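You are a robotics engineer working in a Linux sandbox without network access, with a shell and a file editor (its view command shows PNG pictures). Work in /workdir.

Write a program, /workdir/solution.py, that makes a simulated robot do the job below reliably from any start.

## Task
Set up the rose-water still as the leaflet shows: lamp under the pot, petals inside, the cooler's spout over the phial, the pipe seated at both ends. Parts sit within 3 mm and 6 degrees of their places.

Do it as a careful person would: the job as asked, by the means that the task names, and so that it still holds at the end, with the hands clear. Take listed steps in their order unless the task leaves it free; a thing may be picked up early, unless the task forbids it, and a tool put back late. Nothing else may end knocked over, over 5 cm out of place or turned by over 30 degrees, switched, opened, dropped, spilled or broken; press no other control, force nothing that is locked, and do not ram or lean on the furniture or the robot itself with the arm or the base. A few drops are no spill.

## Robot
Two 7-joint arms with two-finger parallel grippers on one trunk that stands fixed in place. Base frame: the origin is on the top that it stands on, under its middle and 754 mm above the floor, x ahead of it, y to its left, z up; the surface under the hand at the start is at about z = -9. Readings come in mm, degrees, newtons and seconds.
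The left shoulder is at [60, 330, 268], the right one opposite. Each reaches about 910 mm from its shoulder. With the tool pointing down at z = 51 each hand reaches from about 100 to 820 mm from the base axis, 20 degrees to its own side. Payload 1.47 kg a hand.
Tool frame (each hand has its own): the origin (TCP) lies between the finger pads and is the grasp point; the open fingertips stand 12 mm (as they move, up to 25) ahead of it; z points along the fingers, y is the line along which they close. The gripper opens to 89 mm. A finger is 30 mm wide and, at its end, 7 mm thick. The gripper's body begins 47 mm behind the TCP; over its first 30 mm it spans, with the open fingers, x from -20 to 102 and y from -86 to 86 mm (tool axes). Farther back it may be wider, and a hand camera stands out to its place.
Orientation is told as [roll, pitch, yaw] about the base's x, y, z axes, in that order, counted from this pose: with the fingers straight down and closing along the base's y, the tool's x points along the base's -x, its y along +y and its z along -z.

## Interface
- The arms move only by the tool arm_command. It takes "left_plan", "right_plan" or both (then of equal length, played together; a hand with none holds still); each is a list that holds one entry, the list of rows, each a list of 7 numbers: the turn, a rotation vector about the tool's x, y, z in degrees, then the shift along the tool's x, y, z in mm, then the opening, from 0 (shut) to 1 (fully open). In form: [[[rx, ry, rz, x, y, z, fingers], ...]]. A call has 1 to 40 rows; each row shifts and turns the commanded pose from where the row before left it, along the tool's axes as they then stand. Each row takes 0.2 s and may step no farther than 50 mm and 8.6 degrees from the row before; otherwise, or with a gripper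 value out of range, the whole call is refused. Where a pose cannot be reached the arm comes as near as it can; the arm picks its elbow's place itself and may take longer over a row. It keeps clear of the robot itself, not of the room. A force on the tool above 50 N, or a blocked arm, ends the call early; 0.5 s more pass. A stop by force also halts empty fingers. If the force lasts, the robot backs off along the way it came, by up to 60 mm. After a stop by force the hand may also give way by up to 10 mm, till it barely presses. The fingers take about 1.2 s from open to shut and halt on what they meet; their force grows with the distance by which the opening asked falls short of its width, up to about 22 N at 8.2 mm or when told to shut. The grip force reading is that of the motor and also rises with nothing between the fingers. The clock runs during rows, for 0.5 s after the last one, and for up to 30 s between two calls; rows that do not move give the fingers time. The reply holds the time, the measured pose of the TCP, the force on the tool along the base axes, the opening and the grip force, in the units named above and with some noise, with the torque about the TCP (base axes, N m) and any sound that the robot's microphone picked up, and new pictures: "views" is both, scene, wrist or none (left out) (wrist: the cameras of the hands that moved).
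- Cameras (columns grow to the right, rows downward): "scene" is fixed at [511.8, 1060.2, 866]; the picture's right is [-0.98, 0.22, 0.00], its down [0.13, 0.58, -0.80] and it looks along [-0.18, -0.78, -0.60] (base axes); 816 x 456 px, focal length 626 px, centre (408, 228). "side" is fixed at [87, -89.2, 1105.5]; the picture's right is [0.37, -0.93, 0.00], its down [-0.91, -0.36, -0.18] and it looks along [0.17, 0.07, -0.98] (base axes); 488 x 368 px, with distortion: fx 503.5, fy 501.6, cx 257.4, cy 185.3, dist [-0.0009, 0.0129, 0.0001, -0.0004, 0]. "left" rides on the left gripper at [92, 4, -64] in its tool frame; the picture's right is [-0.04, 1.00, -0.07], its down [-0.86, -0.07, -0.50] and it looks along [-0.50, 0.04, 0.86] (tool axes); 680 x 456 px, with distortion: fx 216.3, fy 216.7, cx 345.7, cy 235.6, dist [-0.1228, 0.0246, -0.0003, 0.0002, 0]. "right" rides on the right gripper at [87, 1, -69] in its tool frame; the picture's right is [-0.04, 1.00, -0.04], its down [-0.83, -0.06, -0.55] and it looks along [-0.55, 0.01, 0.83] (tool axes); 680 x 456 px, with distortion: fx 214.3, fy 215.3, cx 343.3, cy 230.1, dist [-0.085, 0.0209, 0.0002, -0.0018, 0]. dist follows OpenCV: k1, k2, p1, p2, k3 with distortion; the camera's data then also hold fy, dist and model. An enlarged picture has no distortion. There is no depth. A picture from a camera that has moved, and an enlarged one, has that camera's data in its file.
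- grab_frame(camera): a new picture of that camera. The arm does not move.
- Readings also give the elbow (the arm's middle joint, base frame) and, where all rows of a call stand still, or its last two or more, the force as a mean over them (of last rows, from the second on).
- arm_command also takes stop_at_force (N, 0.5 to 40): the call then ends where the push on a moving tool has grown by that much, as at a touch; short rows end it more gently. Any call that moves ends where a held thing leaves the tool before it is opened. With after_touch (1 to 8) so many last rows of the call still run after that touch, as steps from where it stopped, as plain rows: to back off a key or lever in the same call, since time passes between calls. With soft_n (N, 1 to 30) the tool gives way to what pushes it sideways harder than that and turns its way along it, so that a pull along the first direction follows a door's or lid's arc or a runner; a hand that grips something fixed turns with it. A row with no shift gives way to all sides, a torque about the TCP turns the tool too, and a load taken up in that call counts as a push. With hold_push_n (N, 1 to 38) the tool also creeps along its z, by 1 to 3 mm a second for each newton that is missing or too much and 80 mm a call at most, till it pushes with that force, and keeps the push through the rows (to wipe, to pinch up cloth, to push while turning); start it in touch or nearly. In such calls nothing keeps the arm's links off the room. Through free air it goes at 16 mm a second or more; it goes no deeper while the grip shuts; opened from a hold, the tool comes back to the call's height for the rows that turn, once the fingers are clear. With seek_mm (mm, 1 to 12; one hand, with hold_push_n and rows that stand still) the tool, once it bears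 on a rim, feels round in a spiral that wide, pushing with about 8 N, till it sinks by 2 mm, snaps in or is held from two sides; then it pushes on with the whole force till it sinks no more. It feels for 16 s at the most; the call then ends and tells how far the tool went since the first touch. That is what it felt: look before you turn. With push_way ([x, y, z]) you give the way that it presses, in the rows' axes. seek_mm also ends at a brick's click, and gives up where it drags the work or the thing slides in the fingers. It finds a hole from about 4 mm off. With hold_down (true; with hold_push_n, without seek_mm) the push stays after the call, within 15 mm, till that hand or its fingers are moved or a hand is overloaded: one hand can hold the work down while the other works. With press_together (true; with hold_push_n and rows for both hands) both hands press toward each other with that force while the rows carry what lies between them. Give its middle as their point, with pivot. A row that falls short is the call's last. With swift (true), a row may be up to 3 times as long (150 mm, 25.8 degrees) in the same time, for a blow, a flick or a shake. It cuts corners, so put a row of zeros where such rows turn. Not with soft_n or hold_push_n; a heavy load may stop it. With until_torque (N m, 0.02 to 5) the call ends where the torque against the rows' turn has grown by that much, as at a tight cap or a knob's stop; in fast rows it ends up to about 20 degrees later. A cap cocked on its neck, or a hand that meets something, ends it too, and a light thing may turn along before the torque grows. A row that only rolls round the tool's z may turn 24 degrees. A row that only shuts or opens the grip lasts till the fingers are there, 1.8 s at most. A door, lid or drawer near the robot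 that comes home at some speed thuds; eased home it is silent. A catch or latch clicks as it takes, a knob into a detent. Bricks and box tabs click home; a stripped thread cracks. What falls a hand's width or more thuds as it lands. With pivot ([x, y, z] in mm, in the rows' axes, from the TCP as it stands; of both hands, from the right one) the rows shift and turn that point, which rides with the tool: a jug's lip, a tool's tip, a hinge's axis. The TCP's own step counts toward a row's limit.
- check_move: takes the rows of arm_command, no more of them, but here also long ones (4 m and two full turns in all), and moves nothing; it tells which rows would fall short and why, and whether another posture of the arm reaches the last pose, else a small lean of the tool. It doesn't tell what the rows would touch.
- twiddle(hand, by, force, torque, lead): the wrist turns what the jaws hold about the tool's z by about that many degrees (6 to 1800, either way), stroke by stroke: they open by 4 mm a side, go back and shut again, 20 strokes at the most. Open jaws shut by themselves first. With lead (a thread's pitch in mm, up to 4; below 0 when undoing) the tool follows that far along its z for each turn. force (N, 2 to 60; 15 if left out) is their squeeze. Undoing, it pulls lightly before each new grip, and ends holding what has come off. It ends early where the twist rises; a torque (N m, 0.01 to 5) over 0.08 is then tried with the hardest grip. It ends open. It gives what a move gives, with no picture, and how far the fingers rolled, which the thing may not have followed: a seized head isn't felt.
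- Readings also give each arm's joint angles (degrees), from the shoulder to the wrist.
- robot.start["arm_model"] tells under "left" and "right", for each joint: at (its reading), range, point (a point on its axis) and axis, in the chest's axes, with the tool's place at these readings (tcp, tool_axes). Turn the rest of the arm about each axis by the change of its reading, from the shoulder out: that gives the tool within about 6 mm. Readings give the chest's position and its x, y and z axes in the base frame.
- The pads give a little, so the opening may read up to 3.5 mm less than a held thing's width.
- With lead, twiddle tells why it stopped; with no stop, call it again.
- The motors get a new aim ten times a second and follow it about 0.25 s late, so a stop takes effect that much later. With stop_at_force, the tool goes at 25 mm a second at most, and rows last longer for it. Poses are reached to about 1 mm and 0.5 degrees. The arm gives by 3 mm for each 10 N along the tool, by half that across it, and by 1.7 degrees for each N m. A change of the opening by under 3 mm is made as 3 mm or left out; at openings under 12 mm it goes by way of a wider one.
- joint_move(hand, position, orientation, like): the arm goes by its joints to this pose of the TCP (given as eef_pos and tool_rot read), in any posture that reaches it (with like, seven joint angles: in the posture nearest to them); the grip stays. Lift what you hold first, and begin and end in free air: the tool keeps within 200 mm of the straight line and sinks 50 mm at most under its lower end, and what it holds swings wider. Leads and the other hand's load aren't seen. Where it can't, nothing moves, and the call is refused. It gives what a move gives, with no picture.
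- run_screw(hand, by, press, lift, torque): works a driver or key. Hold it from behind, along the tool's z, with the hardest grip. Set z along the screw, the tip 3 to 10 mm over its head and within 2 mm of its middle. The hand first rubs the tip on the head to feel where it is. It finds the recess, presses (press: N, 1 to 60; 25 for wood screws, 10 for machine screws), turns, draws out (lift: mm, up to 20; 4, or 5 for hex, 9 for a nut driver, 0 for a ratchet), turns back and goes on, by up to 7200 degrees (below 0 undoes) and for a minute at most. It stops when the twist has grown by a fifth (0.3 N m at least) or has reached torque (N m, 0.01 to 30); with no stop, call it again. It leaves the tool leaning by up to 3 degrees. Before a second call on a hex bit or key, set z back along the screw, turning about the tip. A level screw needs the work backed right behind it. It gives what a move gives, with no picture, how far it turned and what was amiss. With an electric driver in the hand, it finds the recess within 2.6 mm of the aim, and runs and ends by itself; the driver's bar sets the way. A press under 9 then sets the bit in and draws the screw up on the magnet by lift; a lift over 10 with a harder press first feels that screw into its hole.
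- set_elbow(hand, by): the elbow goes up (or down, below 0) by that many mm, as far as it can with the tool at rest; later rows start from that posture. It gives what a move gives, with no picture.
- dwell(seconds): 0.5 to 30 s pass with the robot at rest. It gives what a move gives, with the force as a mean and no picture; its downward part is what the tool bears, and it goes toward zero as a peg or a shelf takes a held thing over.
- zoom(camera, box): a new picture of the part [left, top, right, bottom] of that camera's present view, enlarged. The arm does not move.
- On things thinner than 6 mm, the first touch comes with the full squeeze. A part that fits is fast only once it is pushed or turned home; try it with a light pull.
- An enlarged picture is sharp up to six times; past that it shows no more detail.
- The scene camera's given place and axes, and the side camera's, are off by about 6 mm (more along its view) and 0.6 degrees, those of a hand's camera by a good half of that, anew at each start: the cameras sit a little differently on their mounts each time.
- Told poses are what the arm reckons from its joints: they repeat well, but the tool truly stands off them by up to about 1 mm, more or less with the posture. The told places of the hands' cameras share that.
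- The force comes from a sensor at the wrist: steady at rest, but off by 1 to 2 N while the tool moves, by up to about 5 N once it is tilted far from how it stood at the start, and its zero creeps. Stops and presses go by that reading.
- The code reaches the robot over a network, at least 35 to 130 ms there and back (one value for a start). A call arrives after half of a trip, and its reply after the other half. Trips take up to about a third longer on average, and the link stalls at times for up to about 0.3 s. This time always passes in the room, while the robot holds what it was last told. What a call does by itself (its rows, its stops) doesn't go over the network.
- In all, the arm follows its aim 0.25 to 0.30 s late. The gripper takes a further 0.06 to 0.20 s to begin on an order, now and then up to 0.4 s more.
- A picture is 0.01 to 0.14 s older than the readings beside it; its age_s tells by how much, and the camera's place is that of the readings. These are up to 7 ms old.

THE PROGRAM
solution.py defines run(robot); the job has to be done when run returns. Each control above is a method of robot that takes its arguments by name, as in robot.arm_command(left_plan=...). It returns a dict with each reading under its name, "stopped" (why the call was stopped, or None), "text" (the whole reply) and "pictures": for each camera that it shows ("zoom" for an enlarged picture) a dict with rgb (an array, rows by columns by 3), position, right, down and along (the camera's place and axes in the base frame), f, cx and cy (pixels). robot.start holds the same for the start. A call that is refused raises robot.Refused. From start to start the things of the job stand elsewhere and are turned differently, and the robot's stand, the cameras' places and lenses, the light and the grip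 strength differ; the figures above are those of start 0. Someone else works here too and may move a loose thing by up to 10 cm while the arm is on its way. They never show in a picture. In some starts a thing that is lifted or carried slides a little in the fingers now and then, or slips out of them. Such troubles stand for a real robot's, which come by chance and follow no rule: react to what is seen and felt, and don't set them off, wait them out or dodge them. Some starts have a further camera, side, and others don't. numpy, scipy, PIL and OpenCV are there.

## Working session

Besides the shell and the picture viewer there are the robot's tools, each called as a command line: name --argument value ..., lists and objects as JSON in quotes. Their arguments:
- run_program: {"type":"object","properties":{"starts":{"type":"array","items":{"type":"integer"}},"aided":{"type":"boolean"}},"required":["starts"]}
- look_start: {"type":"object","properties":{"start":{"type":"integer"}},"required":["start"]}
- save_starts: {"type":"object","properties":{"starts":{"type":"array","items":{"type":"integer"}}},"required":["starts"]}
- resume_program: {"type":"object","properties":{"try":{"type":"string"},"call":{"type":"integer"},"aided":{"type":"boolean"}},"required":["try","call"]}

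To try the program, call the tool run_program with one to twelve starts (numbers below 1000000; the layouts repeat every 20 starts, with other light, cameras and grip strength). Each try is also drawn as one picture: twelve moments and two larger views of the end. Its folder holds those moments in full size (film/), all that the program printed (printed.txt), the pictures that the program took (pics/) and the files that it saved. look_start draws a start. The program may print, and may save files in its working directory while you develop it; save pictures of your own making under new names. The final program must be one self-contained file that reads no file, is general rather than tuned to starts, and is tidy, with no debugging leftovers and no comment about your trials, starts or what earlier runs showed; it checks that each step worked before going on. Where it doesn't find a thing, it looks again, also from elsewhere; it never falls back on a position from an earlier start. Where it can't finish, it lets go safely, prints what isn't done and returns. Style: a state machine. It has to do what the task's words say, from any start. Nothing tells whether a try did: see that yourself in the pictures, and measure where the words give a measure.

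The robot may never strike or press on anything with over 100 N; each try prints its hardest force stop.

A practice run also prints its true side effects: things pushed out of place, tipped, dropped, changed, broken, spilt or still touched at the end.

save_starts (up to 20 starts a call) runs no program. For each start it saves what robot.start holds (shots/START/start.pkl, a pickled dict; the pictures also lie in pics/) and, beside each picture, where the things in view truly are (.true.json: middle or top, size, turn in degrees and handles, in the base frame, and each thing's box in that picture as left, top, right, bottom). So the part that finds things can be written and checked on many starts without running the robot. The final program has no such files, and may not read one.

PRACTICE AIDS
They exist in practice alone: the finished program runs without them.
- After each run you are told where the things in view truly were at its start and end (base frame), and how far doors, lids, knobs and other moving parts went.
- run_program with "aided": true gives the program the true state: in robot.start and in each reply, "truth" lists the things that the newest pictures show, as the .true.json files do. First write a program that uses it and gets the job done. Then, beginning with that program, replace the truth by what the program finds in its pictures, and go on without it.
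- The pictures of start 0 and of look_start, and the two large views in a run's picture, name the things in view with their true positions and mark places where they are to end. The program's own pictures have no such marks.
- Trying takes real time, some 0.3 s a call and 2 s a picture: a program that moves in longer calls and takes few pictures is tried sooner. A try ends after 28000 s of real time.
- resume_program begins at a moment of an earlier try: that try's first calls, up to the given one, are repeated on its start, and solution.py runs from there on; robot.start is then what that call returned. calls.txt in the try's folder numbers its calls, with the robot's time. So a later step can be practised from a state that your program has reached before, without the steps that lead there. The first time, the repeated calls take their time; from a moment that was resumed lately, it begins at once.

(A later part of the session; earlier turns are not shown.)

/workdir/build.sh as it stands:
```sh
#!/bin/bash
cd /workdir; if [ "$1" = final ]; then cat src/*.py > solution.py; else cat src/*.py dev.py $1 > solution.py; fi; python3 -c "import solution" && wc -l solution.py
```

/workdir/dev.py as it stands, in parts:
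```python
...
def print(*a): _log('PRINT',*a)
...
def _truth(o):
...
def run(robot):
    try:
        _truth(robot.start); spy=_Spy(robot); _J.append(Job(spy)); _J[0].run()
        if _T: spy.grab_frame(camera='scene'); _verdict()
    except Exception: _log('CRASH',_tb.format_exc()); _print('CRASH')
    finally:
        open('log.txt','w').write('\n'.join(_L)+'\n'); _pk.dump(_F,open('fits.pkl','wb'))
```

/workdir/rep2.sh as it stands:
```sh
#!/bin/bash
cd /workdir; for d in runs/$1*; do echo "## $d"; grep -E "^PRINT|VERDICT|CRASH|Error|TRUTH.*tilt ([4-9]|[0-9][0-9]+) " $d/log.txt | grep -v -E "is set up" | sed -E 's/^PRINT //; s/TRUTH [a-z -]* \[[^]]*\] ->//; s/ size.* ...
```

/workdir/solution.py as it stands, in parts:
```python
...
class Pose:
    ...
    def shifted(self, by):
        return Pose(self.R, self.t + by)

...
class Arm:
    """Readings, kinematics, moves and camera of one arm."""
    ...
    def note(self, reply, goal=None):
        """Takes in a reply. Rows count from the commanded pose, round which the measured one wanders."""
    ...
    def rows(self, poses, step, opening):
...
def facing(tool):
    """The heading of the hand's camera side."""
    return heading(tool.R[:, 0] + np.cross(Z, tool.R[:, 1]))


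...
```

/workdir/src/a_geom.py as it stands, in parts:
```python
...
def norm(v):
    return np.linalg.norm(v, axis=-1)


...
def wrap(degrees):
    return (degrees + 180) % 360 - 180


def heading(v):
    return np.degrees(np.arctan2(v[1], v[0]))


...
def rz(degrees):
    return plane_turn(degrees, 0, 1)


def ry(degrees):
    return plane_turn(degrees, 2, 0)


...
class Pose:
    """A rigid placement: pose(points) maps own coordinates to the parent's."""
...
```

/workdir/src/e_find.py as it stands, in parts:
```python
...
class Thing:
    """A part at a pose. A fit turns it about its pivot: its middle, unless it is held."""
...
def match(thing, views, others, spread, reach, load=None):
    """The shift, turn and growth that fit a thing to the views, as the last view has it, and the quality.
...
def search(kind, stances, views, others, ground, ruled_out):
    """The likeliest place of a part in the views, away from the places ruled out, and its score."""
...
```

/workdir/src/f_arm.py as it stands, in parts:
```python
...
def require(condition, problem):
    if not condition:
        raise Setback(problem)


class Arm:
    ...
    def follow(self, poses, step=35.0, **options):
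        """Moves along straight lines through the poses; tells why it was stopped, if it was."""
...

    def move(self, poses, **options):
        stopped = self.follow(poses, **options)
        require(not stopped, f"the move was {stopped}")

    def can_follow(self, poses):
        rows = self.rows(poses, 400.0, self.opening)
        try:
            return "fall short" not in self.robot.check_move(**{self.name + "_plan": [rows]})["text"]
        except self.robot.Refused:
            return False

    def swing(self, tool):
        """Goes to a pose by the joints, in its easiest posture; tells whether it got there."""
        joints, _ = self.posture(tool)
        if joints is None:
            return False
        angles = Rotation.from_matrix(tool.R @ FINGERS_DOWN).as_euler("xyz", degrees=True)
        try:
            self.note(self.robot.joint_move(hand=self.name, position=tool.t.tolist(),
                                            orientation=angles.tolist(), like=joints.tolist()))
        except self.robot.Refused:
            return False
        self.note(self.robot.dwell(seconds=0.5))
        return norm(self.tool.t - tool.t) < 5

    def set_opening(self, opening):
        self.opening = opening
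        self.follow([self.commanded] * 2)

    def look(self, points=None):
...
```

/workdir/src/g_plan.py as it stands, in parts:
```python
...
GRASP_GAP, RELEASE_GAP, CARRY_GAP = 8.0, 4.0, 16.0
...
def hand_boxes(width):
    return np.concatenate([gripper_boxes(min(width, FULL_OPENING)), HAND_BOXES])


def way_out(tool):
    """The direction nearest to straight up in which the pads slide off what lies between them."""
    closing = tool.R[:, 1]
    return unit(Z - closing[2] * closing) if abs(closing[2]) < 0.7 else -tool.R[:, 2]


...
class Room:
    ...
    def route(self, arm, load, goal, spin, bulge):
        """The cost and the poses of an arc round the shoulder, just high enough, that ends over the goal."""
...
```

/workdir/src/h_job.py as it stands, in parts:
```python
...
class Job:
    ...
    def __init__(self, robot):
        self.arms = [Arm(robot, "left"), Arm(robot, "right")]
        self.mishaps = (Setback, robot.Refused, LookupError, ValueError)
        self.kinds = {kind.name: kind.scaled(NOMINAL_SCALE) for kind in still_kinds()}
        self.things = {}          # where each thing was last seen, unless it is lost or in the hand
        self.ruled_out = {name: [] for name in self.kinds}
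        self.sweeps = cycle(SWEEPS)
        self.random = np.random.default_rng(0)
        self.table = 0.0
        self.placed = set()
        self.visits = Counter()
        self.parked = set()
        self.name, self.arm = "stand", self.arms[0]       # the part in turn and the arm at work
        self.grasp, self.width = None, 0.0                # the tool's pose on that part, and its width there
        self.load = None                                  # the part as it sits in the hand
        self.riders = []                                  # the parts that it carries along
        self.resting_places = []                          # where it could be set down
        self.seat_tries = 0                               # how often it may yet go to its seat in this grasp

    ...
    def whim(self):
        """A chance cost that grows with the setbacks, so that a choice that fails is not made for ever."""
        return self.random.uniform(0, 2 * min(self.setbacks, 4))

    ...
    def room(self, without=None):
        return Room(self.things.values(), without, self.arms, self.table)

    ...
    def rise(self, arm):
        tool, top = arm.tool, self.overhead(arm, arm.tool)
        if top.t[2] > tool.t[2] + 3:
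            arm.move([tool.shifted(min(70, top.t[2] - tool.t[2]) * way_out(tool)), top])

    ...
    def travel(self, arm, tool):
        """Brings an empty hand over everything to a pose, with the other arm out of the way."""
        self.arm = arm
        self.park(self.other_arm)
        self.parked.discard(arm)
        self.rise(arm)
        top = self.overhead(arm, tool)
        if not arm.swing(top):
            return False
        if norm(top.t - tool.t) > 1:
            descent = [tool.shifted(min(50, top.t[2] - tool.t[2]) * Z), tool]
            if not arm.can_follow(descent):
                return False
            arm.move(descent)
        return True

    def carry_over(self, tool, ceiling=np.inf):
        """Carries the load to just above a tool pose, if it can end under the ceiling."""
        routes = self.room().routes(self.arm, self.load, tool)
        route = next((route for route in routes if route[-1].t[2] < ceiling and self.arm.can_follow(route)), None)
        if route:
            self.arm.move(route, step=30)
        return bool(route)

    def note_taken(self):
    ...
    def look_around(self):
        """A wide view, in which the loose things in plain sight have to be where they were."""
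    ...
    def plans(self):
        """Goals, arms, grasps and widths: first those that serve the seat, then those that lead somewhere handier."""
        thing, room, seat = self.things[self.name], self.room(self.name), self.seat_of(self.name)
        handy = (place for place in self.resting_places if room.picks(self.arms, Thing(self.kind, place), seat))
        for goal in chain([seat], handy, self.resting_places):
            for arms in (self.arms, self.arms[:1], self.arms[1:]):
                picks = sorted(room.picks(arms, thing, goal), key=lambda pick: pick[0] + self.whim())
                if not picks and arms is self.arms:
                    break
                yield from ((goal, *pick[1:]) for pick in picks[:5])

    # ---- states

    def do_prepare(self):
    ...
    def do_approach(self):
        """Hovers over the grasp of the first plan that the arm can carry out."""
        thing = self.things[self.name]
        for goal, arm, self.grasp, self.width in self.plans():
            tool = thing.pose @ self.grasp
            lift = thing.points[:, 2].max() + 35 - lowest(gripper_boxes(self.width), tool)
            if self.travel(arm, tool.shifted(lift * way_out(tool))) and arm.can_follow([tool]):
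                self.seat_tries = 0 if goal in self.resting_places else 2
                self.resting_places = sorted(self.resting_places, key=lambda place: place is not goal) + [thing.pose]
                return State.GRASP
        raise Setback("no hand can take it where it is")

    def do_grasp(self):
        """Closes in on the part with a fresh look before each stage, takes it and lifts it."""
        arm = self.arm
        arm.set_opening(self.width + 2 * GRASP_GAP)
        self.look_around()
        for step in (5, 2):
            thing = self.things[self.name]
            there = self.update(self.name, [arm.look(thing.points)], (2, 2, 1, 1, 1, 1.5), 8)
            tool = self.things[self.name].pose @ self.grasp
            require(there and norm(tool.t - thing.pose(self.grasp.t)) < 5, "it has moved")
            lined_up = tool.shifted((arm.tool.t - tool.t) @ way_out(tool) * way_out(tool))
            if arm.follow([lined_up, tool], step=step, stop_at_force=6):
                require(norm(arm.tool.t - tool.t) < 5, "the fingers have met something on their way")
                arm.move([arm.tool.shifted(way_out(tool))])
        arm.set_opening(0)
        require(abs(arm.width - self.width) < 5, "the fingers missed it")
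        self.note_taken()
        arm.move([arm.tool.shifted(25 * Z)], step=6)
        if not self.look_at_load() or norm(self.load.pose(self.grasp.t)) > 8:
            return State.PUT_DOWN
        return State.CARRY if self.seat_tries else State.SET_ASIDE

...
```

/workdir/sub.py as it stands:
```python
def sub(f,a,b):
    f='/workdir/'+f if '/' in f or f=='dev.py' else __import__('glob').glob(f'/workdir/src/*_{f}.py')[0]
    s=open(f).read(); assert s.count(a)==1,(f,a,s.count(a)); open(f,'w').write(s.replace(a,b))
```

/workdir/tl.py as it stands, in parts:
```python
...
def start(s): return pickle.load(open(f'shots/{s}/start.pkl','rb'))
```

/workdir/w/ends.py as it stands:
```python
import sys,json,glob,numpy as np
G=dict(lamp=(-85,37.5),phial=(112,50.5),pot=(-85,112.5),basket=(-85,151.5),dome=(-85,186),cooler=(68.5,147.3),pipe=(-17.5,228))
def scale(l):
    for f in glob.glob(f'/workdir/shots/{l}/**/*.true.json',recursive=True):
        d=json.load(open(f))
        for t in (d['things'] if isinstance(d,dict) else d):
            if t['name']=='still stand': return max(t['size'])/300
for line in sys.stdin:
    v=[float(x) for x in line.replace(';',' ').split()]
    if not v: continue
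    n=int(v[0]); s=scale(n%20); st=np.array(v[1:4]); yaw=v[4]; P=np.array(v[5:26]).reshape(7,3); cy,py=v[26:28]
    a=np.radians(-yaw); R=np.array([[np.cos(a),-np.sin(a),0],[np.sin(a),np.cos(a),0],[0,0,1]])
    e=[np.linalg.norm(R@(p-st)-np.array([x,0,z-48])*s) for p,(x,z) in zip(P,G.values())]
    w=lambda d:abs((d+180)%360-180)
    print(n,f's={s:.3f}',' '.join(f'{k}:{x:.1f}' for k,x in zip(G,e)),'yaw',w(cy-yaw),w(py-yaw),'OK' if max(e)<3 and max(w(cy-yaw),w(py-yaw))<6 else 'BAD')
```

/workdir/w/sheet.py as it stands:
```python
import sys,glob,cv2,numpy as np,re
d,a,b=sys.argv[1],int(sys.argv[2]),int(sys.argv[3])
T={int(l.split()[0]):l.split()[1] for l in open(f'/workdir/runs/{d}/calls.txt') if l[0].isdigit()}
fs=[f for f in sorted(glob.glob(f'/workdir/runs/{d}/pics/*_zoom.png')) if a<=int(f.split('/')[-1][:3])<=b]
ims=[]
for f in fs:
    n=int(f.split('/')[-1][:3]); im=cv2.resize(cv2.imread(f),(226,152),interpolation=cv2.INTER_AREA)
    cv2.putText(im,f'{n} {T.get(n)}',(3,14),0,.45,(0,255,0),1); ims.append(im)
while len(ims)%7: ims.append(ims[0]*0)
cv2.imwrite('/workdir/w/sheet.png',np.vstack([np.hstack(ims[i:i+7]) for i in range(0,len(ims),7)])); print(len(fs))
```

```bash
cd /workdir && cat > w/ends029.txt <<'E'
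52012 255 -40 43 -92; 257 38 34; 252 -142 46; 257 39 103; 258 38 139; 258 39 172; 254 -103 135; 257 -23 210; -92 -92
7313 243 -17 41 -118; 281 55 31; 192 -111 43; 281 55 103; 280 56 140; 281 55 174; 212 -74 136; 251 -2 213; -119 -118
90414 251 82 43 81; 238 3 34; 268 186 46; 238 4 104; 239 4 140; 238 4 173; 262 146 136; 249 66 211; 80 80
31515 277 94 40 -14; 200 114 31; 380 68 43; 199 114 102; 200 114 139; 200 115 173; 340 79 135; 262 99 212; -15 -14
64217 257 -91 42 163; 337 -115 32; 152 -59 45; 337 -115 106; 337 -115 144; 337 -115 178; 193 -71 140; 273 -96 219; 163 163
2718 197 -23 36 118; 235 -95 27; 147 72 39; 235 -95 99; 235 -95 136; 234 -95 169; 167 36 132; 204 -37 209; 116 117
47119 275 -44 40 -90; 275 39 30; 274 -152 42; 276 39 103; 277 39 141; 276 39 175; 275 -110 136; 275 -27 215; -89 -91
15503 236 65 40 166; 316 46 31; 130 91 43; 316 46 104; 317 45 142; 316 46 176; 170 81 138; 252 62 216; 168 167
77705 321 4 37 156; 395 -30 28; 226 47 40; 394 -29 99; 395 -29 135; 394 -29 168; 263 31 131; 336 -2 207; 155 156
36010 362 17 44 106; 384 -60 34; 333 118 47; 384 -60 105; 384 -61 141; 383 -61 174; 344 78 137; 365 0 213; 105 106
9926 214 130 42 89; 214 46 33; 215 239 45; 214 47 106; 214 46 144; 213 46 178; 215 196 140; 214 111 219; 89 89
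E
python3 w/ends.py < w/ends029.txt | cut -d' ' -f1,3-; python3 w/sheet.py 029_start8816 118 205
```

```text
52012 lamp:1.1 phial:1.6 pot:1.0 basket:0.7 dome:1.7 cooler:1.3 pipe:1.9 yaw 0.0 0.0 OK
7313 lamp:0.3 phial:1.0 pot:0.4 basket:1.7 dome:1.0 cooler:0.9 pipe:0.3 yaw 1.0 0.0 OK
90414 lamp:1.2 phial:1.2 pot:1.1 basket:0.7 dome:1.4 cooler:1.4 pipe:0.6 yaw 1.0 1.0 OK
31515 lamp:1.7 phial:0.7 pot:0.9 basket:1.6 dome:2.8 cooler:1.0 pipe:1.8 yaw 1.0 0.0 OK
64217 lamp:0.5 phial:0.7 pot:0.7 basket:0.5 dome:0.5 cooler:0.6 pipe:0.5 yaw 0.0 0.0 OK
2718 lamp:1.1 phial:0.8 pot:1.3 basket:1.0 dome:1.5 cooler:1.7 pipe:1.4 yaw 2.0 1.0 OK
47119 lamp:0.3 phial:1.5 pot:1.1 basket:2.0 dome:1.2 cooler:0.9 pipe:0.2 yaw 1.0 1.0 OK
15503 lamp:1.7 phial:0.7 pot:1.6 basket:1.0 dome:1.7 cooler:1.5 pipe:1.3 yaw 2.0 1.0 OK
77705 lamp:2.0 phial:1.4 pot:1.5 basket:1.3 dome:1.4 cooler:1.3 pipe:1.1 yaw 1.0 0.0 OK
36010 lamp:0.5 phial:0.7 pot:0.8 basket:1.5 dome:1.9 cooler:0.7 pipe:2.0 yaw 1.0 0.0 OK
9926 lamp:2.2 phial:1.1 pot:1.8 basket:2.0 dome:1.6 cooler:1.4 pipe:2.3 yaw 0.0 0.0 OK
22
```

View /workdir/w/sheet.png

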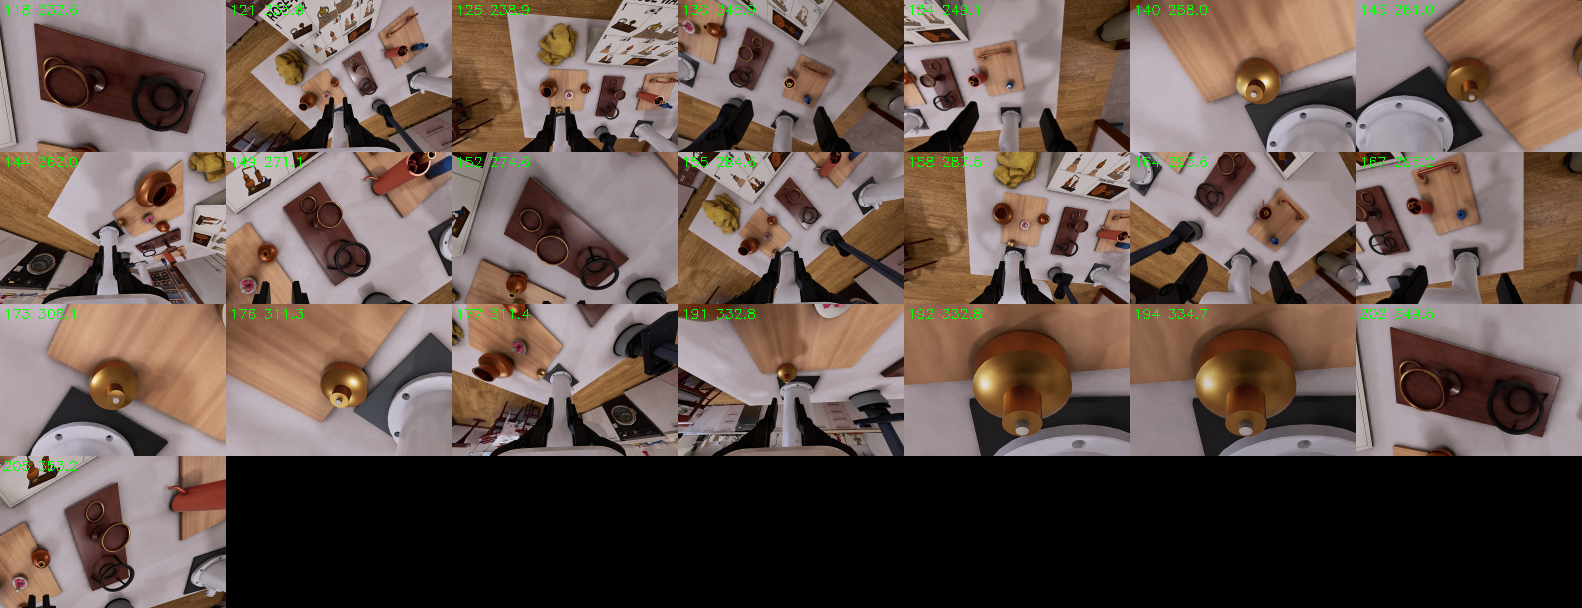

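```bash
cd /workdir && sed -n 176,201p runs/029_start8816/calls.txt | tr '\n' ';'; ./build.sh final; cat >> solution.py <<'E'


def run(robot):
    np.set_printoptions(precision=1, suppress=True)
    arm = Arm(robot, "left")
    print(arm.tool.t, arm.tool.R[:, 2].round(2), facing(arm.tool), robot.start["left_joint angles"], robot.start.get("stopped"))
    print(robot.start["text"][:500])
    for d in (10, 25, 45):
        print(d, robot.check_move(left_plan=[arm.rows([arm.tool.shifted(-d * Z)], 400.0, arm.opening)])["text"][:400])
    r = robot.arm_command(left_plan=[arm.rows([arm.tool.shifted(-35 * Z)], 5.0, arm.opening)], stop_at_force=6)
    print(r["stopped"], r["text"][:600])
E
```

```text
176 311.3 s dwell;177 311.4 s zoom;178 313.1 s joint_move;179 314.2 s dwell;180 314.3 s zoom;181 316.8 s joint_move;182 317.8 s dwell;183 317.9 s zoom;184 319.7 s joint_move;185 320.8 s dwell;186 320.8 s zoom;187 321.0 s zoom;188 329.9 s joint_move;189 330.9 s dwell;190 331.0 s check_move;191 332.8 s arm_command;192 332.8 s check_move;193 334.6 s arm_command;194 334.7 s zoom;195 334.9 s zoom;196 335.9 s arm_command;197 335.9 s zoom;198 342.4 s arm_command;199 344.1 s arm_command;200 345.5 s arm_command;201 347.3 s arm_command;1766 solution.py
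```

resume_program --try "029_start8816" --call 193

```text
start 8816: the program crashed; ended at 335 s after 0 calls; force stops 0; side effects: none; picture: runs/030_start8816/film.png
truly, at the start (base frame, mm): still stand middle [297.0, 35.0, 42.0], turned 4.0 degrees; spirit lamp middle [142.0, 424.0, 20.0], turned 158.0 degrees; blue phial middle [302.0, -337.0, 35.0], turned -31.0 degrees; copper still pot middle [321.0, 441.0, 54.0], turned 76.0 degrees; petal basket middle [273.0, 322.0, 36.0], turned -34.0 degrees; onion dome middle [344.0, 216.0, 37.0], turned -146.0 degrees; coil cooler middle [356.0, -172.0, 61.0], turned 45.0 degrees; swan-neck pipe middle [457.0, -272.0, 38.0], turned -80.0 degrees; pipe board middle [371.0, -287.0, 14.0], turned -80.0 degrees; still leaflet middle [596.0, 52.0, 119.0], turned -86.0 degrees; pot board middle [305.0, 326.0, 0.0], turned -85.0 degrees; small yellow t-shirt middle [556.0, 409.0, 28.0], its own corners (two of the hem, then the upper outer ends) [[635.0, 420.0, -2.0], [563.0, 406.0, -2.0], [499.0, 503.0, -3.0], [617.0, 337.0, -3.0]], the middle of its top edge [471.0, 425.0, 1.0], 20% lying open
truly, at the end (base frame, mm): still stand middle [297.0, 35.0, 42.0], turned 4.0 degrees; spirit lamp middle [168.0, 363.0, 23.0], turned 110.0 degrees; blue phial middle [302.0, -337.0, 35.0], turned -31.0 degrees; copper still pot middle [321.0, 441.0, 54.0], turned 76.0 degrees; petal basket middle [291.0, 313.0, 36.0], turned -29.0 degrees; onion dome middle [344.0, 216.0, 37.0], turned -146.0 degrees; coil cooler middle [356.0, -172.0, 61.0], turned 45.0 degrees; swan-neck pipe middle [457.0, -272.0, 38.0], turned -80.0 degrees; pot board middle [305.0, 326.0, 0.0], turned -85.0 degrees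; small yellow t-shirt middle [556.0, 409.0, 28.0], its own corners (two of the hem, then the upper outer ends) [[635.0, 420.0, -2.0], [563.0, 406.0, -2.0], [499.0, 503.0, -3.0], [617.0, 337.0, -3.0]], the middle of its top edge [471.0, 425.0, 1.0], 20% lying open
Traceback (most recent call last):
  File "solution.py", line 1771, in run
    arm = Arm(robot, "left")
  File "solution.py", line 823, in __init__
    picture = robot.start["pictures"][name]
              ~~~~~~~~~~~~~~~~~~~~~~~^^^^^^
KeyError: 'left'
```

```bash
cd /workdir && ./build.sh final; cat >> solution.py <<'E'


def run(robot):
    np.set_printoptions(precision=1, suppress=True)
    arm = Arm.__new__(Arm); arm.robot, arm.name = robot, "left"; arm.note(robot.start); arm.opening = arm.width
    print(arm.tool.t, arm.tool.R[:, 2].round(2).tolist(), facing(arm.tool), robot.start["left_joint angles"], robot.start.get("stopped"))
    for d in (10, 45):
        print(d, robot.check_move(left_plan=[arm.rows([arm.tool.shifted(-d * Z)], 400.0, arm.opening)])["text"][:300])
    for k in range(2):
        r = robot.arm_command(left_plan=[arm.rows([arm.tool.shifted(-22 * Z)], 5.0, arm.opening)], stop_at_force=6)
        arm.note(r)
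        print(r["stopped"], arm.tool.t, r["left_joint angles"], r["text"][:330])
E
```

```text
1766 solution.py
```

resume_program --try "029_start8816" --call 193

```text
start 8816: the program ran to its end; ended at 336 s after 4 calls; force stops 0; side effects: none; picture: runs/031_start8816/film.png
truly, at the start (base frame, mm): still stand middle [297.0, 35.0, 42.0], turned 4.0 degrees; spirit lamp middle [142.0, 424.0, 20.0], turned 158.0 degrees; blue phial middle [302.0, -337.0, 35.0], turned -31.0 degrees; copper still pot middle [321.0, 441.0, 54.0], turned 76.0 degrees; petal basket middle [273.0, 322.0, 36.0], turned -34.0 degrees; onion dome middle [344.0, 216.0, 37.0], turned -146.0 degrees; coil cooler middle [356.0, -172.0, 61.0], turned 45.0 degrees; swan-neck pipe middle [457.0, -272.0, 38.0], turned -80.0 degrees; pipe board middle [371.0, -287.0, 14.0], turned -80.0 degrees; still leaflet middle [596.0, 52.0, 119.0], turned -86.0 degrees; pot board middle [305.0, 326.0, 0.0], turned -85.0 degrees; small yellow t-shirt middle [556.0, 409.0, 28.0], its own corners (two of the hem, then the upper outer ends) [[635.0, 420.0, -2.0], [563.0, 406.0, -2.0], [499.0, 503.0, -3.0], [617.0, 337.0, -3.0]], the middle of its top edge [471.0, 425.0, 1.0], 20% lying open
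truly, at the end (base frame, mm): still stand middle [297.0, 35.0, 42.0], turned 4.0 degrees; spirit lamp middle [168.0, 363.0, 23.0], turned 110.0 degrees; blue phial middle [302.0, -337.0, 35.0], turned -31.0 degrees; copper still pot middle [321.0, 441.0, 54.0], turned 76.0 degrees; petal basket middle [291.0, 313.0, 36.0], turned -29.0 degrees; onion dome middle [344.0, 216.0, 37.0], turned -146.0 degrees; coil cooler middle [356.0, -172.0, 61.0], turned 45.0 degrees; swan-neck pipe middle [457.0, -272.0, 38.0], turned -80.0 degrees; pot board middle [305.0, 326.0, 0.0], turned -85.0 degrees; small yellow t-shirt middle [556.0, 409.0, 28.0], its own corners (two of the hem, then the upper outer ends) [[635.0, 420.0, -2.0], [563.0, 406.0, -2.0], [499.0, 503.0, -3.0], [617.0, 337.0, -3.0]], the middle of its top edge [471.0, 425.0, 1.0], 20% lying open
[168.  363.8 105. ] [-0.22, -0.38, -0.9] 60.43101509124289 [-38.1, -48.3, 0.9, 175.2, 10.5, 77.5, 18.4] None
10 left hand would fall short: row 1 (row 1: the arm would meet the robot's body; short by 10.0 mm and 0.0 degrees; no clear posture reaches the last pose from here; it does with the tool turned by [14.0, 3.0, -5.0] degrees about the base axes)
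45 left hand would fall short: row 1 (row 1: the arm would meet the robot's body; short by 45.0 mm and 0.0 degrees; no clear posture reaches the last pose from here; it does with the tool turned by [14.0, 3.0, -5.0] degrees about the base axes)
None [167.9 363.6 103.8] [-38.0, -48.1, 0.9, 175.3, 10.5, 77.2, 18.4] clock: 335.6
left_eef_pos: [167.9, 363.6, 103.8]
left_tool_rot: [-0.3, -25.9, -119.5]
left_force: [-0.3, 0.8, 0.1]
left_wrist_torque: [-0.09, -0.05, 0.06]
left_width: 32.8
left_grip_force: 0.1
left_joint angles: [-38.0, -48.1, 0.9, 175.3, 10.5, 77.2, 18.4]
left_elbow: [-84.0, 217.0, 502.9]
left hand out of reach, approached as f
None [168.  363.7 103.8] [-38.0, -48.1, 0.9, 175.3, 10.5, 77.2, 18.4] clock: 336.3
left_eef_pos: [168.0, 363.7, 103.8]
left_tool_rot: [-0.3, -25.9, -119.5]
left_force: [-0.4, 0.7, 0.0]
left_wrist_torque: [-0.08, -0.05, 0.06]
left_width: 32.8
left_grip_force: 0.0
left_joint angles: [-38.0, -48.1, 0.9, 175.3, 10.5, 77.2, 18.4]
left_elbow: [-84.0, 217.0, 502.9]
left hand out of reach, approached as f
```

```bash
cd /workdir && cat > w/sheet.py <<'E'
import sys,glob,cv2,numpy as np
ims=[]
for arg in sys.argv[1:]:
    d,a,b=arg.split(':')
    for f in sorted(glob.glob(f'/workdir/runs/{d}/pics/*_zoom.png')):
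        n=int(f.split('/')[-1][:3])
        if int(a)<=n<=int(b):
            im=cv2.resize(cv2.imread(f),(200,134),interpolation=cv2.INTER_AREA); cv2.putText(im,f'{n}',(3,14),0,.45,(0,255,0),1); ims.append(im)
    while len(ims)%8: ims.append(ims[0]*0)
cv2.imwrite('/workdir/w/sheet.png',np.vstack([np.hstack(ims[i:i+8]) for i in range(0,len(ims),8)])); print(len(ims))
E
python3 w/sheet.py 029_start64217:268:365 029_start52012:160:205 029_start36010:300:445
```

```text
96
```

View /workdir/w/sheet.png

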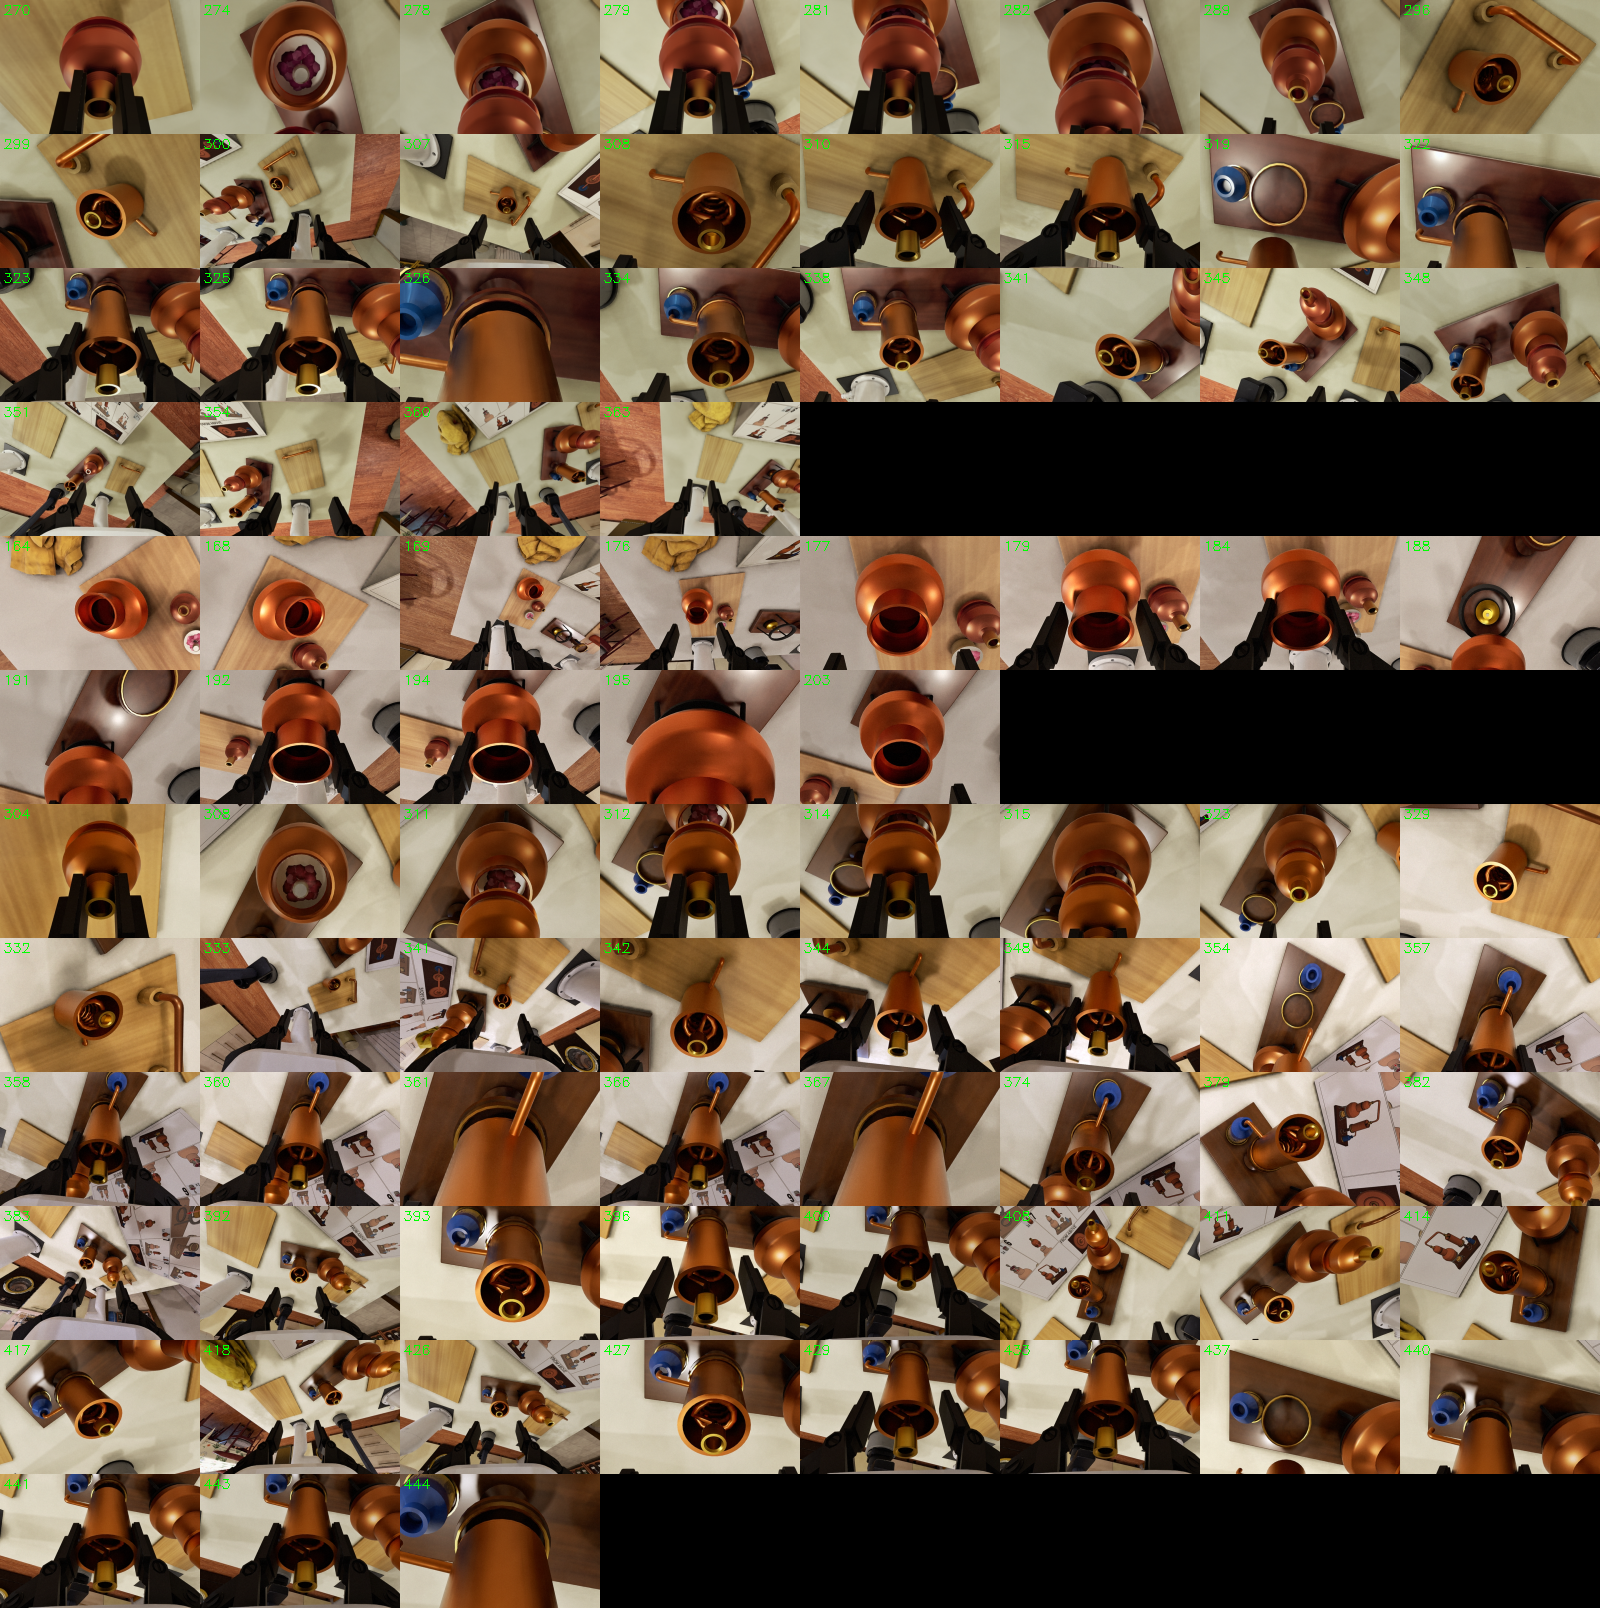

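```bash
cd /workdir && cat > w/fix2.py <<'E'
import sys; sys.path.insert(0,'/workdir')
from sub import sub
sub('arm','''    def move(self, poses, **options):
        stopped = self.follow(poses, **options)
        require(not stopped, f"the move was {stopped}")
''','''    def move(self, poses, **options):
        stopped = self.follow(poses, **options)
        require(not stopped, f"the move was {stopped}")

    def is_at(self, tool):
        return norm(self.tool.t - tool.t) < 5
''')
sub('arm','''        return norm(self.tool.t - tool.t) < 5

    def set_opening(self, opening):
        self.opening = opening
        self.follow([self.commanded] * 2)
''','''        return self.is_at(tool)

    def set_opening(self, opening):
        self.opening = opening
        if abs(opening - self.width) > 1.5:
            self.follow([self.commanded] * 2)
''')
sub('job','''            if not arm.can_follow(descent):
                return False
            arm.move(descent)
        return True
''','''            if arm.can_follow(descent):
                arm.move(descent)
        return arm.is_at(tool)
''')
sub('job','''            self.arm.move(route, step=30)
        return bool(route)
''','''            self.arm.move(route, step=30)
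        return bool(route) and self.arm.is_at(route[-1])
''')
sub('job','''            if self.travel(arm, tool.shifted(lift * way_out(tool))) and arm.can_follow([tool]):
''','''            self.rise(self.arm)
            arm.set_opening(self.width + 2 * GRASP_GAP)
            if self.travel(arm, tool.shifted(lift * way_out(tool))) and arm.can_follow([tool]):
                self.approaches[self.name, arm] += 1
''')
sub('job','''        arm = self.arm
        arm.set_opening(self.width + 2 * GRASP_GAP)
        self.look_around()
''','''        arm = self.arm
        self.look_around()
''')
sub('job','''            if arm.follow([lined_up, tool], step=step, stop_at_force=6):
                require(norm(arm.tool.t - tool.t) < 5, "the fingers have met something on their way")
                arm.move([arm.tool.shifted(way_out(tool))])
''','''            touched = arm.follow([lined_up, tool], step=step, stop_at_force=6)
            require(arm.is_at(tool), "the fingers have met something" if touched else "the hand does not get to it")
            if touched:
                arm.move([arm.tool.shifted(way_out(tool))])
''')
sub('job','''        self.visits = Counter()
''','''        self.visits = Counter()           # by part and state
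        self.approaches = Counter()       # by part and arm
''')
sub('job','''        handy = (place for place in self.resting_places if room.picks(self.arms, Thing(self.kind, place), seat))
        for goal in chain([seat], handy, self.resting_places):
            for arms in (self.arms, self.arms[:1], self.arms[1:]):
                picks = sorted(room.picks(arms, thing, goal), key=lambda pick: pick[0] + self.whim())
''','''        handy = (place for place in self.resting_places if room.picks(self.arms, Thing(self.kind, place), seat))

        def rating(pick):
            cost, arm, *_ = pick
            return cost + self.approaches[self.name, arm] ** 2 + self.whim()

        for goal in chain([seat], handy, self.resting_places):
            for arms in (self.arms, self.arms[:1], self.arms[1:]):
                picks = sorted(room.picks(arms, thing, goal), key=rating)
''')
sub('dev.py','''        _truth(robot.start); spy''','''        if 'left' not in robot.start.get('pictures',{}): robot.start['pictures']={n:robot.grab_frame(camera=n)['pictures'][n] for n in ('left','right')}
        _truth(robot.start); spy''')
E
python3 w/fix2.py && ./build.sh
```

```text
1889 solution.py
```

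resume_program --try "029_start8816" --call 193 --aided true

```text
start 8816: the program ran to its end; ended at 3017 s after 1821 calls; force stops 0; side effects: none; picture: runs/032_start8816/film.png
truly, at the start (base frame, mm): still stand middle [297.0, 35.0, 42.0], turned 4.0 degrees; spirit lamp middle [142.0, 424.0, 20.0], turned 158.0 degrees; blue phial middle [302.0, -337.0, 35.0], turned -31.0 degrees; copper still pot middle [321.0, 441.0, 54.0], turned 76.0 degrees; petal basket middle [273.0, 322.0, 36.0], turned -34.0 degrees; onion dome middle [344.0, 216.0, 37.0], turned -146.0 degrees; coil cooler middle [356.0, -172.0, 61.0], turned 45.0 degrees; swan-neck pipe middle [457.0, -272.0, 38.0], turned -80.0 degrees; pipe board middle [371.0, -287.0, 14.0], turned -80.0 degrees; still leaflet middle [596.0, 52.0, 119.0], turned -86.0 degrees; pot board middle [305.0, 326.0, 0.0], turned -85.0 degrees; small yellow t-shirt middle [556.0, 409.0, 28.0], its own corners (two of the hem, then the upper outer ends) [[635.0, 420.0, -2.0], [563.0, 406.0, -2.0], [499.0, 503.0, -3.0], [617.0, 337.0, -3.0]], the middle of its top edge [471.0, 425.0, 1.0], 20% lying open
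truly, at the end (base frame, mm): still stand middle [297.0, 35.0, 42.0], turned 4.0 degrees; spirit lamp middle [216.0, 29.0, 32.0], turned 128.0 degrees; blue phial middle [405.0, 42.0, 45.0], turned 3.0 degrees; copper still pot middle [215.0, 29.0, 105.0], turned -10.0 degrees; petal basket middle [216.0, 28.0, 142.0], turned -86.0 degrees; onion dome middle [216.0, 28.0, 176.0], turned 173.0 degrees; coil cooler middle [363.0, 39.0, 138.0], turned 4.0 degrees; swan-neck pipe middle [281.0, 33.0, 216.0], turned 4.0 degrees
```

```bash
cd /workdir; ./rep2.sh 032 30 130; grep -E "^==" runs/032_start8816/log.txt | head -24 | tr '\n' ';' | sed 's/== //g; s/ real=[0-9]*//g'; echo; awk '/== APPROACH lamp/{c++} c==1' runs/032_start8816/log.txt | grep -E "swing|cannot|REFUSED" | head -24 | cut -c1-150
```

```text
## runs/032_start8816
      2 lamp: no hand can take it where it is
lamp: the move was stopped in row 5 (left hand): the held thing left the tool; the commanded pose is now the measured one
pipe: it does not seem to sit in its place
VERDICT lamp:1/0 phial:0.8/0 pot:0.7/0 basket:1.6/0 dome:1.7/0 cooler:0.6/0 pipe:1.2/0 OK t=3017.2
PREPARE stand t=0;SURVEY stand t=375.9;CHOOSE stand t=426.7;LOCATE lamp t=426.7;APPROACH lamp t=461.7;RECOVER lamp t=1351.2;INSPECT lamp t=1352.8;CHOOSE lamp t=1361.2;LOCATE lamp t=1361.2;APPROACH lamp t=1372.9;RECOVER lamp t=2227.0;INSPECT lamp t=2228.7;CHOOSE lamp t=2236.2;LOCATE lamp t=2236.2;APPROACH lamp t=2247.8;GRASP lamp t=2399.6;SET_ASIDE lamp t=2408.7;RECOVER lamp t=2410.6;INSPECT lamp t=2413.5;CHOOSE lamp t=2421.8;LOCATE lamp t=2421.8;APPROACH lamp t=2428.4;GRASP lamp t=2564.4;SET_ASIDE lamp t=2573.5;
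  swing l [169. 366. 245.]  [-48. -47.   2. 153.  12. 108.  19.]
  cannot follow 1 [169.3  366.44  53.34] left hand would fall short: row 1 (row 1: the arm would meet the robot's body; short by 51.0 mm and 0.0 degre
  swing l [168. 363. 245.]  [ -43.  -62.   -4.  158.   12.  105. -142.]
  cannot follow 2 [167.79 362.91 105.15] left hand would fall short: row 1, 2 (row 1: the arm would meet the robot's body; short by 37.0 mm and 0.0 de
  swing l [168. 367. 245.]  [-55. -52.   0. 155.  15. 108.  26.]
  cannot follow 1 [168.33 366.73  53.34] left hand would fall short: row 1 (row 1: the arm would meet the robot's body; short by 50.0 mm and 0.0 degre
  swing l [168. 367. 245.]  [ -46.  -52.   -7.  155.   13.  106. -147.]
  cannot follow 1 [168.33 366.73  53.34] left hand would fall short: row 1 (row 1: the arm would meet the robot's body; short by 50.0 mm and 0.0 degre
  swing l [184. 710. 398.]  [-70. -14.  -2. 103.  -0.  90.   0.]
  REFUSED joint_move it found no way there; nothing moved
  swing r [158. 323. 245.] ('FAILED', array([77.25, 46.8 ,  1.42, 45.75,  8.57, 90.28, 72.  ])) [-69. -14.  -2. 103.  -0.  90.   1.]
  swing r [ 184. -710.  398.]  [-69. -14.  -2. 103.  -0.  90.   1.]
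  swing l [169. 366. 245.]  [-48. -47.   2. 153.  12. 108.  20.]
  cannot follow 1 [169.3  366.44  53.34] left hand would fall short: row 1 (row 1: the arm would meet the robot's body; short by 50.0 mm and 0.0 degre
  swing l [168. 363. 245.]  [ -43.  -62.   -4.  158.   12.  105. -142.]
  cannot follow 2 [167.79 362.91 105.15] left hand would fall short: row 1, 2 (row 1: the arm would meet the robot's body; short by 37.0 mm and 0.0 de
  swing l [168. 367. 245.]  [-55. -52.   0. 155.  15. 108.  27.]
  cannot follow 1 [168.33 366.73  53.34] left hand would fall short: row 1 (row 1: the arm would meet the robot's body; short by 49.0 mm and 0.0 degre
  swing l [168. 367. 245.]  [ -46.  -52.   -7.  155.   13.  106. -147.]
  cannot follow 1 [168.33 366.73  53.34] left hand would fall short: row 1 (row 1: the arm would meet the robot's body; short by 51.0 mm and 0.0 degre
  swing l [184. 710. 398.]  [-70. -14.  -2. 103.  -0.  90.   0.]
  REFUSED joint_move it found no way there; nothing moved
  swing r [158. 323. 245.] ('FAILED', array([77.25, 46.8 ,  1.42, 45.75,  8.57, 90.28, 72.  ])) [-69. -14.  -2. 103.  -0.  90.   1.]
  REFUSED joint_move it found no way there; nothing moved
```

```bash
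cd /workdir && cat > w/base.py <<'E'
import sys,re,glob,pickle,itertools; sys.path.insert(0,'/workdir')
import numpy as np
exec(''.join(open(f).read() for f in sorted(glob.glob('/workdir/src/*.py'))))
np.set_printoptions(precision=0,suppress=True,linewidth=160)
class Rb: start=pickle.load(open('/workdir/shots/16/start.pkl','rb'))
A={n[0]:Arm(Rb,n) for n in ('left','right')}
def gap(arm,tool,w):
    P=np.vstack([np.array(list(itertools.product(*[np.linspace(l[k],h[k],7) for k in range(3)]))) for l,h in hand_boxes(w)])
    Q=tool(P); r=norm((Q-arm.shoulder)[:,:2]); i=r.argmin()
    ax=tool(np.outer([0,-40,-80,-150],Z)); return round(r[i]),P[i],Q[i,2].round(),norm((ax-arm.shoulder)[:,:2])
seen={}
for d in sys.argv[1:]:
  for f in sorted(glob.glob(f'/workdir/runs/{d}/log.txt')):
    t=open(f).read()
    for blk,nx in zip(t.split('== ')[1:],t.split('== ')[2:]):
        if not re.match('APPROACH (lamp|phial)',blk): continue
        w=33 if 'lamp' in blk[:14] else 54
        tries=blk.split('  swing ')[1:]
        for k,tr in enumerate(tries):
            m=re.match(r'(\w) \[([^\]]*)\]  \[([^\]]*)\]',tr)
            if not m: continue
            arm=A[m[1]]; q=np.array(m[3].split(),float)*arm.signs; p=np.array(m[2].split(),float)
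            if abs(p[1])>700 or norm((p-arm.shoulder)[:2])>175: continue
            R=rz(q[0])@ry(q[1])@rz(q[2])@ry(q[3])@rz(q[4])@ry(q[5])@rz(q[6]+180)
            ok=k==len(tries)-1 and nx.startswith('GRASP'); tool=Pose(R,[p[0],p[1],52])
            c=re.search(r'cannot follow (\d).*short by (\d+)',tr)
            key=(round(p[0]/8),round(p[1]/8),round(facing(tool)/15),round((180-tool.tilt)/8),ok)
            seen.setdefault(key,(gap(arm,tool,w),round(wrap(facing(tool)-heading(p-arm.shoulder))),round(180-tool.tilt),'OK' if ok else c and c.groups()))
for g,*r in sorted(seen.values(),key=lambda v:-v[0][0])[:44]: print(*g,*r)
E
python3 w/base.py '032*' '02[4-8]*'
```

```text
140 [-56. -19. -79.] 145.0 [169. 182. 194. 216.] 6 18 OK
140 [-56.  -6. -79.] 144.0 [169. 181. 193. 215.] 3 18 OK
137 [-56.  13. -79.] 144.0 [168. 179. 191. 212.] -5 17 OK
131 [-56. -19. -79.] 144.0 [165. 176. 188. 208.] 22 18 OK
128 [-56.  -6. -79.] 145.0 [155. 168. 181. 204.] 1 19 OK
126 [-56.  -6. -79.] 144.0 [155. 167. 179. 201.] 3 18 OK
125 [-15. -24.  24.] 34.0 [157. 170. 184. 209.] 30 27 OK
125 [-56.  19. -79.] 145.0 [155. 168. 181. 204.] -13 19 OK
123 [-15.  27.  22.] 39.0 [144. 162. 180. 212.] 0 27 OK
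123 [-15. -27.  22.] 39.0 [149. 167. 185. 217.] 10 27 OK
121 [-56. -19. -79.] 144.0 [155. 166. 178. 198.] 24 18 OK
120 [-15. -34.  22.] 39.0 [151. 167. 183. 213.] 19 25 OK
120 [-15. -16.  24.] 37.0 [144. 162. 180. 212.] 2 27 OK
120 [-15. -16.  24.] 37.0 [144. 162. 179. 210.] 3 26 OK
120 [-56. -19. -79.] 144.0 [154. 165. 176. 196.] 29 18 OK
115 [-56.  -6. -79.] 147.0 [137. 152. 167. 194.] -2 23 OK
113 [-56.   6. -79.] 144.0 [142. 154. 167. 188.] -2 18 OK
110 [-15. -27.  22.] 39.0 [130. 148. 165. 196.] 2 26 OK
95 [ -9.  70. -60.] 109.0 [167. 166. 166. 166.] -83 11 ('1', '14')
95 [  9. -70. -30.] 82.0 [166. 167. 167. 169.] 94 10 OK
94 [-15.  24.  24.] 37.0 [125. 142. 159. 189.] -23 27 OK
94 [-15. -24.  24.] 36.0 [126. 141. 156. 183.] 32 25 OK
94 [-15. -20.  24.] 34.0 [121. 139. 158. 192.] 5 31 OK
94 [ -9. -70. -66.] 115.0 [168. 166. 165. 164.] 78 10 ('1', '17')
93 [-15. -16.  24.] 37.0 [117. 134. 152. 183.] 4 26 OK
83 [  9. -81. -32.] 78.0 [155. 162. 175. 208.] 97 54 OK
81 [  9. -70. -30.] 83.0 [148. 151. 153. 158.] 105 10 OK
80 [  9.  70. -30.] 83.0 [149. 151. 153. 156.] -102 10 ('2', '11')
79 [-15. -24.  24.] 41.0 [115. 132. 151. 186.] 48 36 ('1', '51')
79 [-15. -24.  24.] 36.0 [113. 127. 142. 168.] 39 25 ('2', '3')
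78 [  3.  70. -66.] 116.0 [150. 149. 149. 148.] -87 10 ('2', '70')
78 [  9. -70. -66.] 117.0 [149. 149. 150. 151.] 91 10 ('2', '80')
72 [117.  32. -52.] 172.0 [115. 130. 149. 188.] -116 45 ('1', '48')
72 [117.  11. -52.] 171.0 [120. 147. 175. 224.] -173 44 OK
71 [117.  32. -52.] 172.0 [116. 133. 153. 193.] -120 45 ('1', '46')
71 [117. -32. -52.] 172.0 [115. 131. 150. 189.] 117 45 ('1', '52')
71 [117.  11. -52.] 171.0 [119. 147. 175. 223.] -174 44 OK
70 [ -9. -70. -30.] 81.0 [114. 126. 141. 171.] 61 34 ('1', '50')
69 [  9.  70. -30.] 81.0 [114. 126. 141. 170.] -117 34 ('1', '50')
68 [  9. -70. -30.] 79.0 [115. 129. 146. 184.] 112 45 ('1', '51')
67 [ -9.  70. -30.] 81.0 [114. 126. 140. 171.] -65 36 ('1', '52')
66 [ -9. -70. -30.] 81.0 [114. 125. 139. 169.] 66 35 ('1', '50')
66 [ -9.  70. -30.] 80.0 [114. 125. 139. 169.] -65 35 ('1', '52')
64 [ -9.  70. -30.] 81.0 [114. 125. 139. 168.] -68 36 ('1', '52')
```

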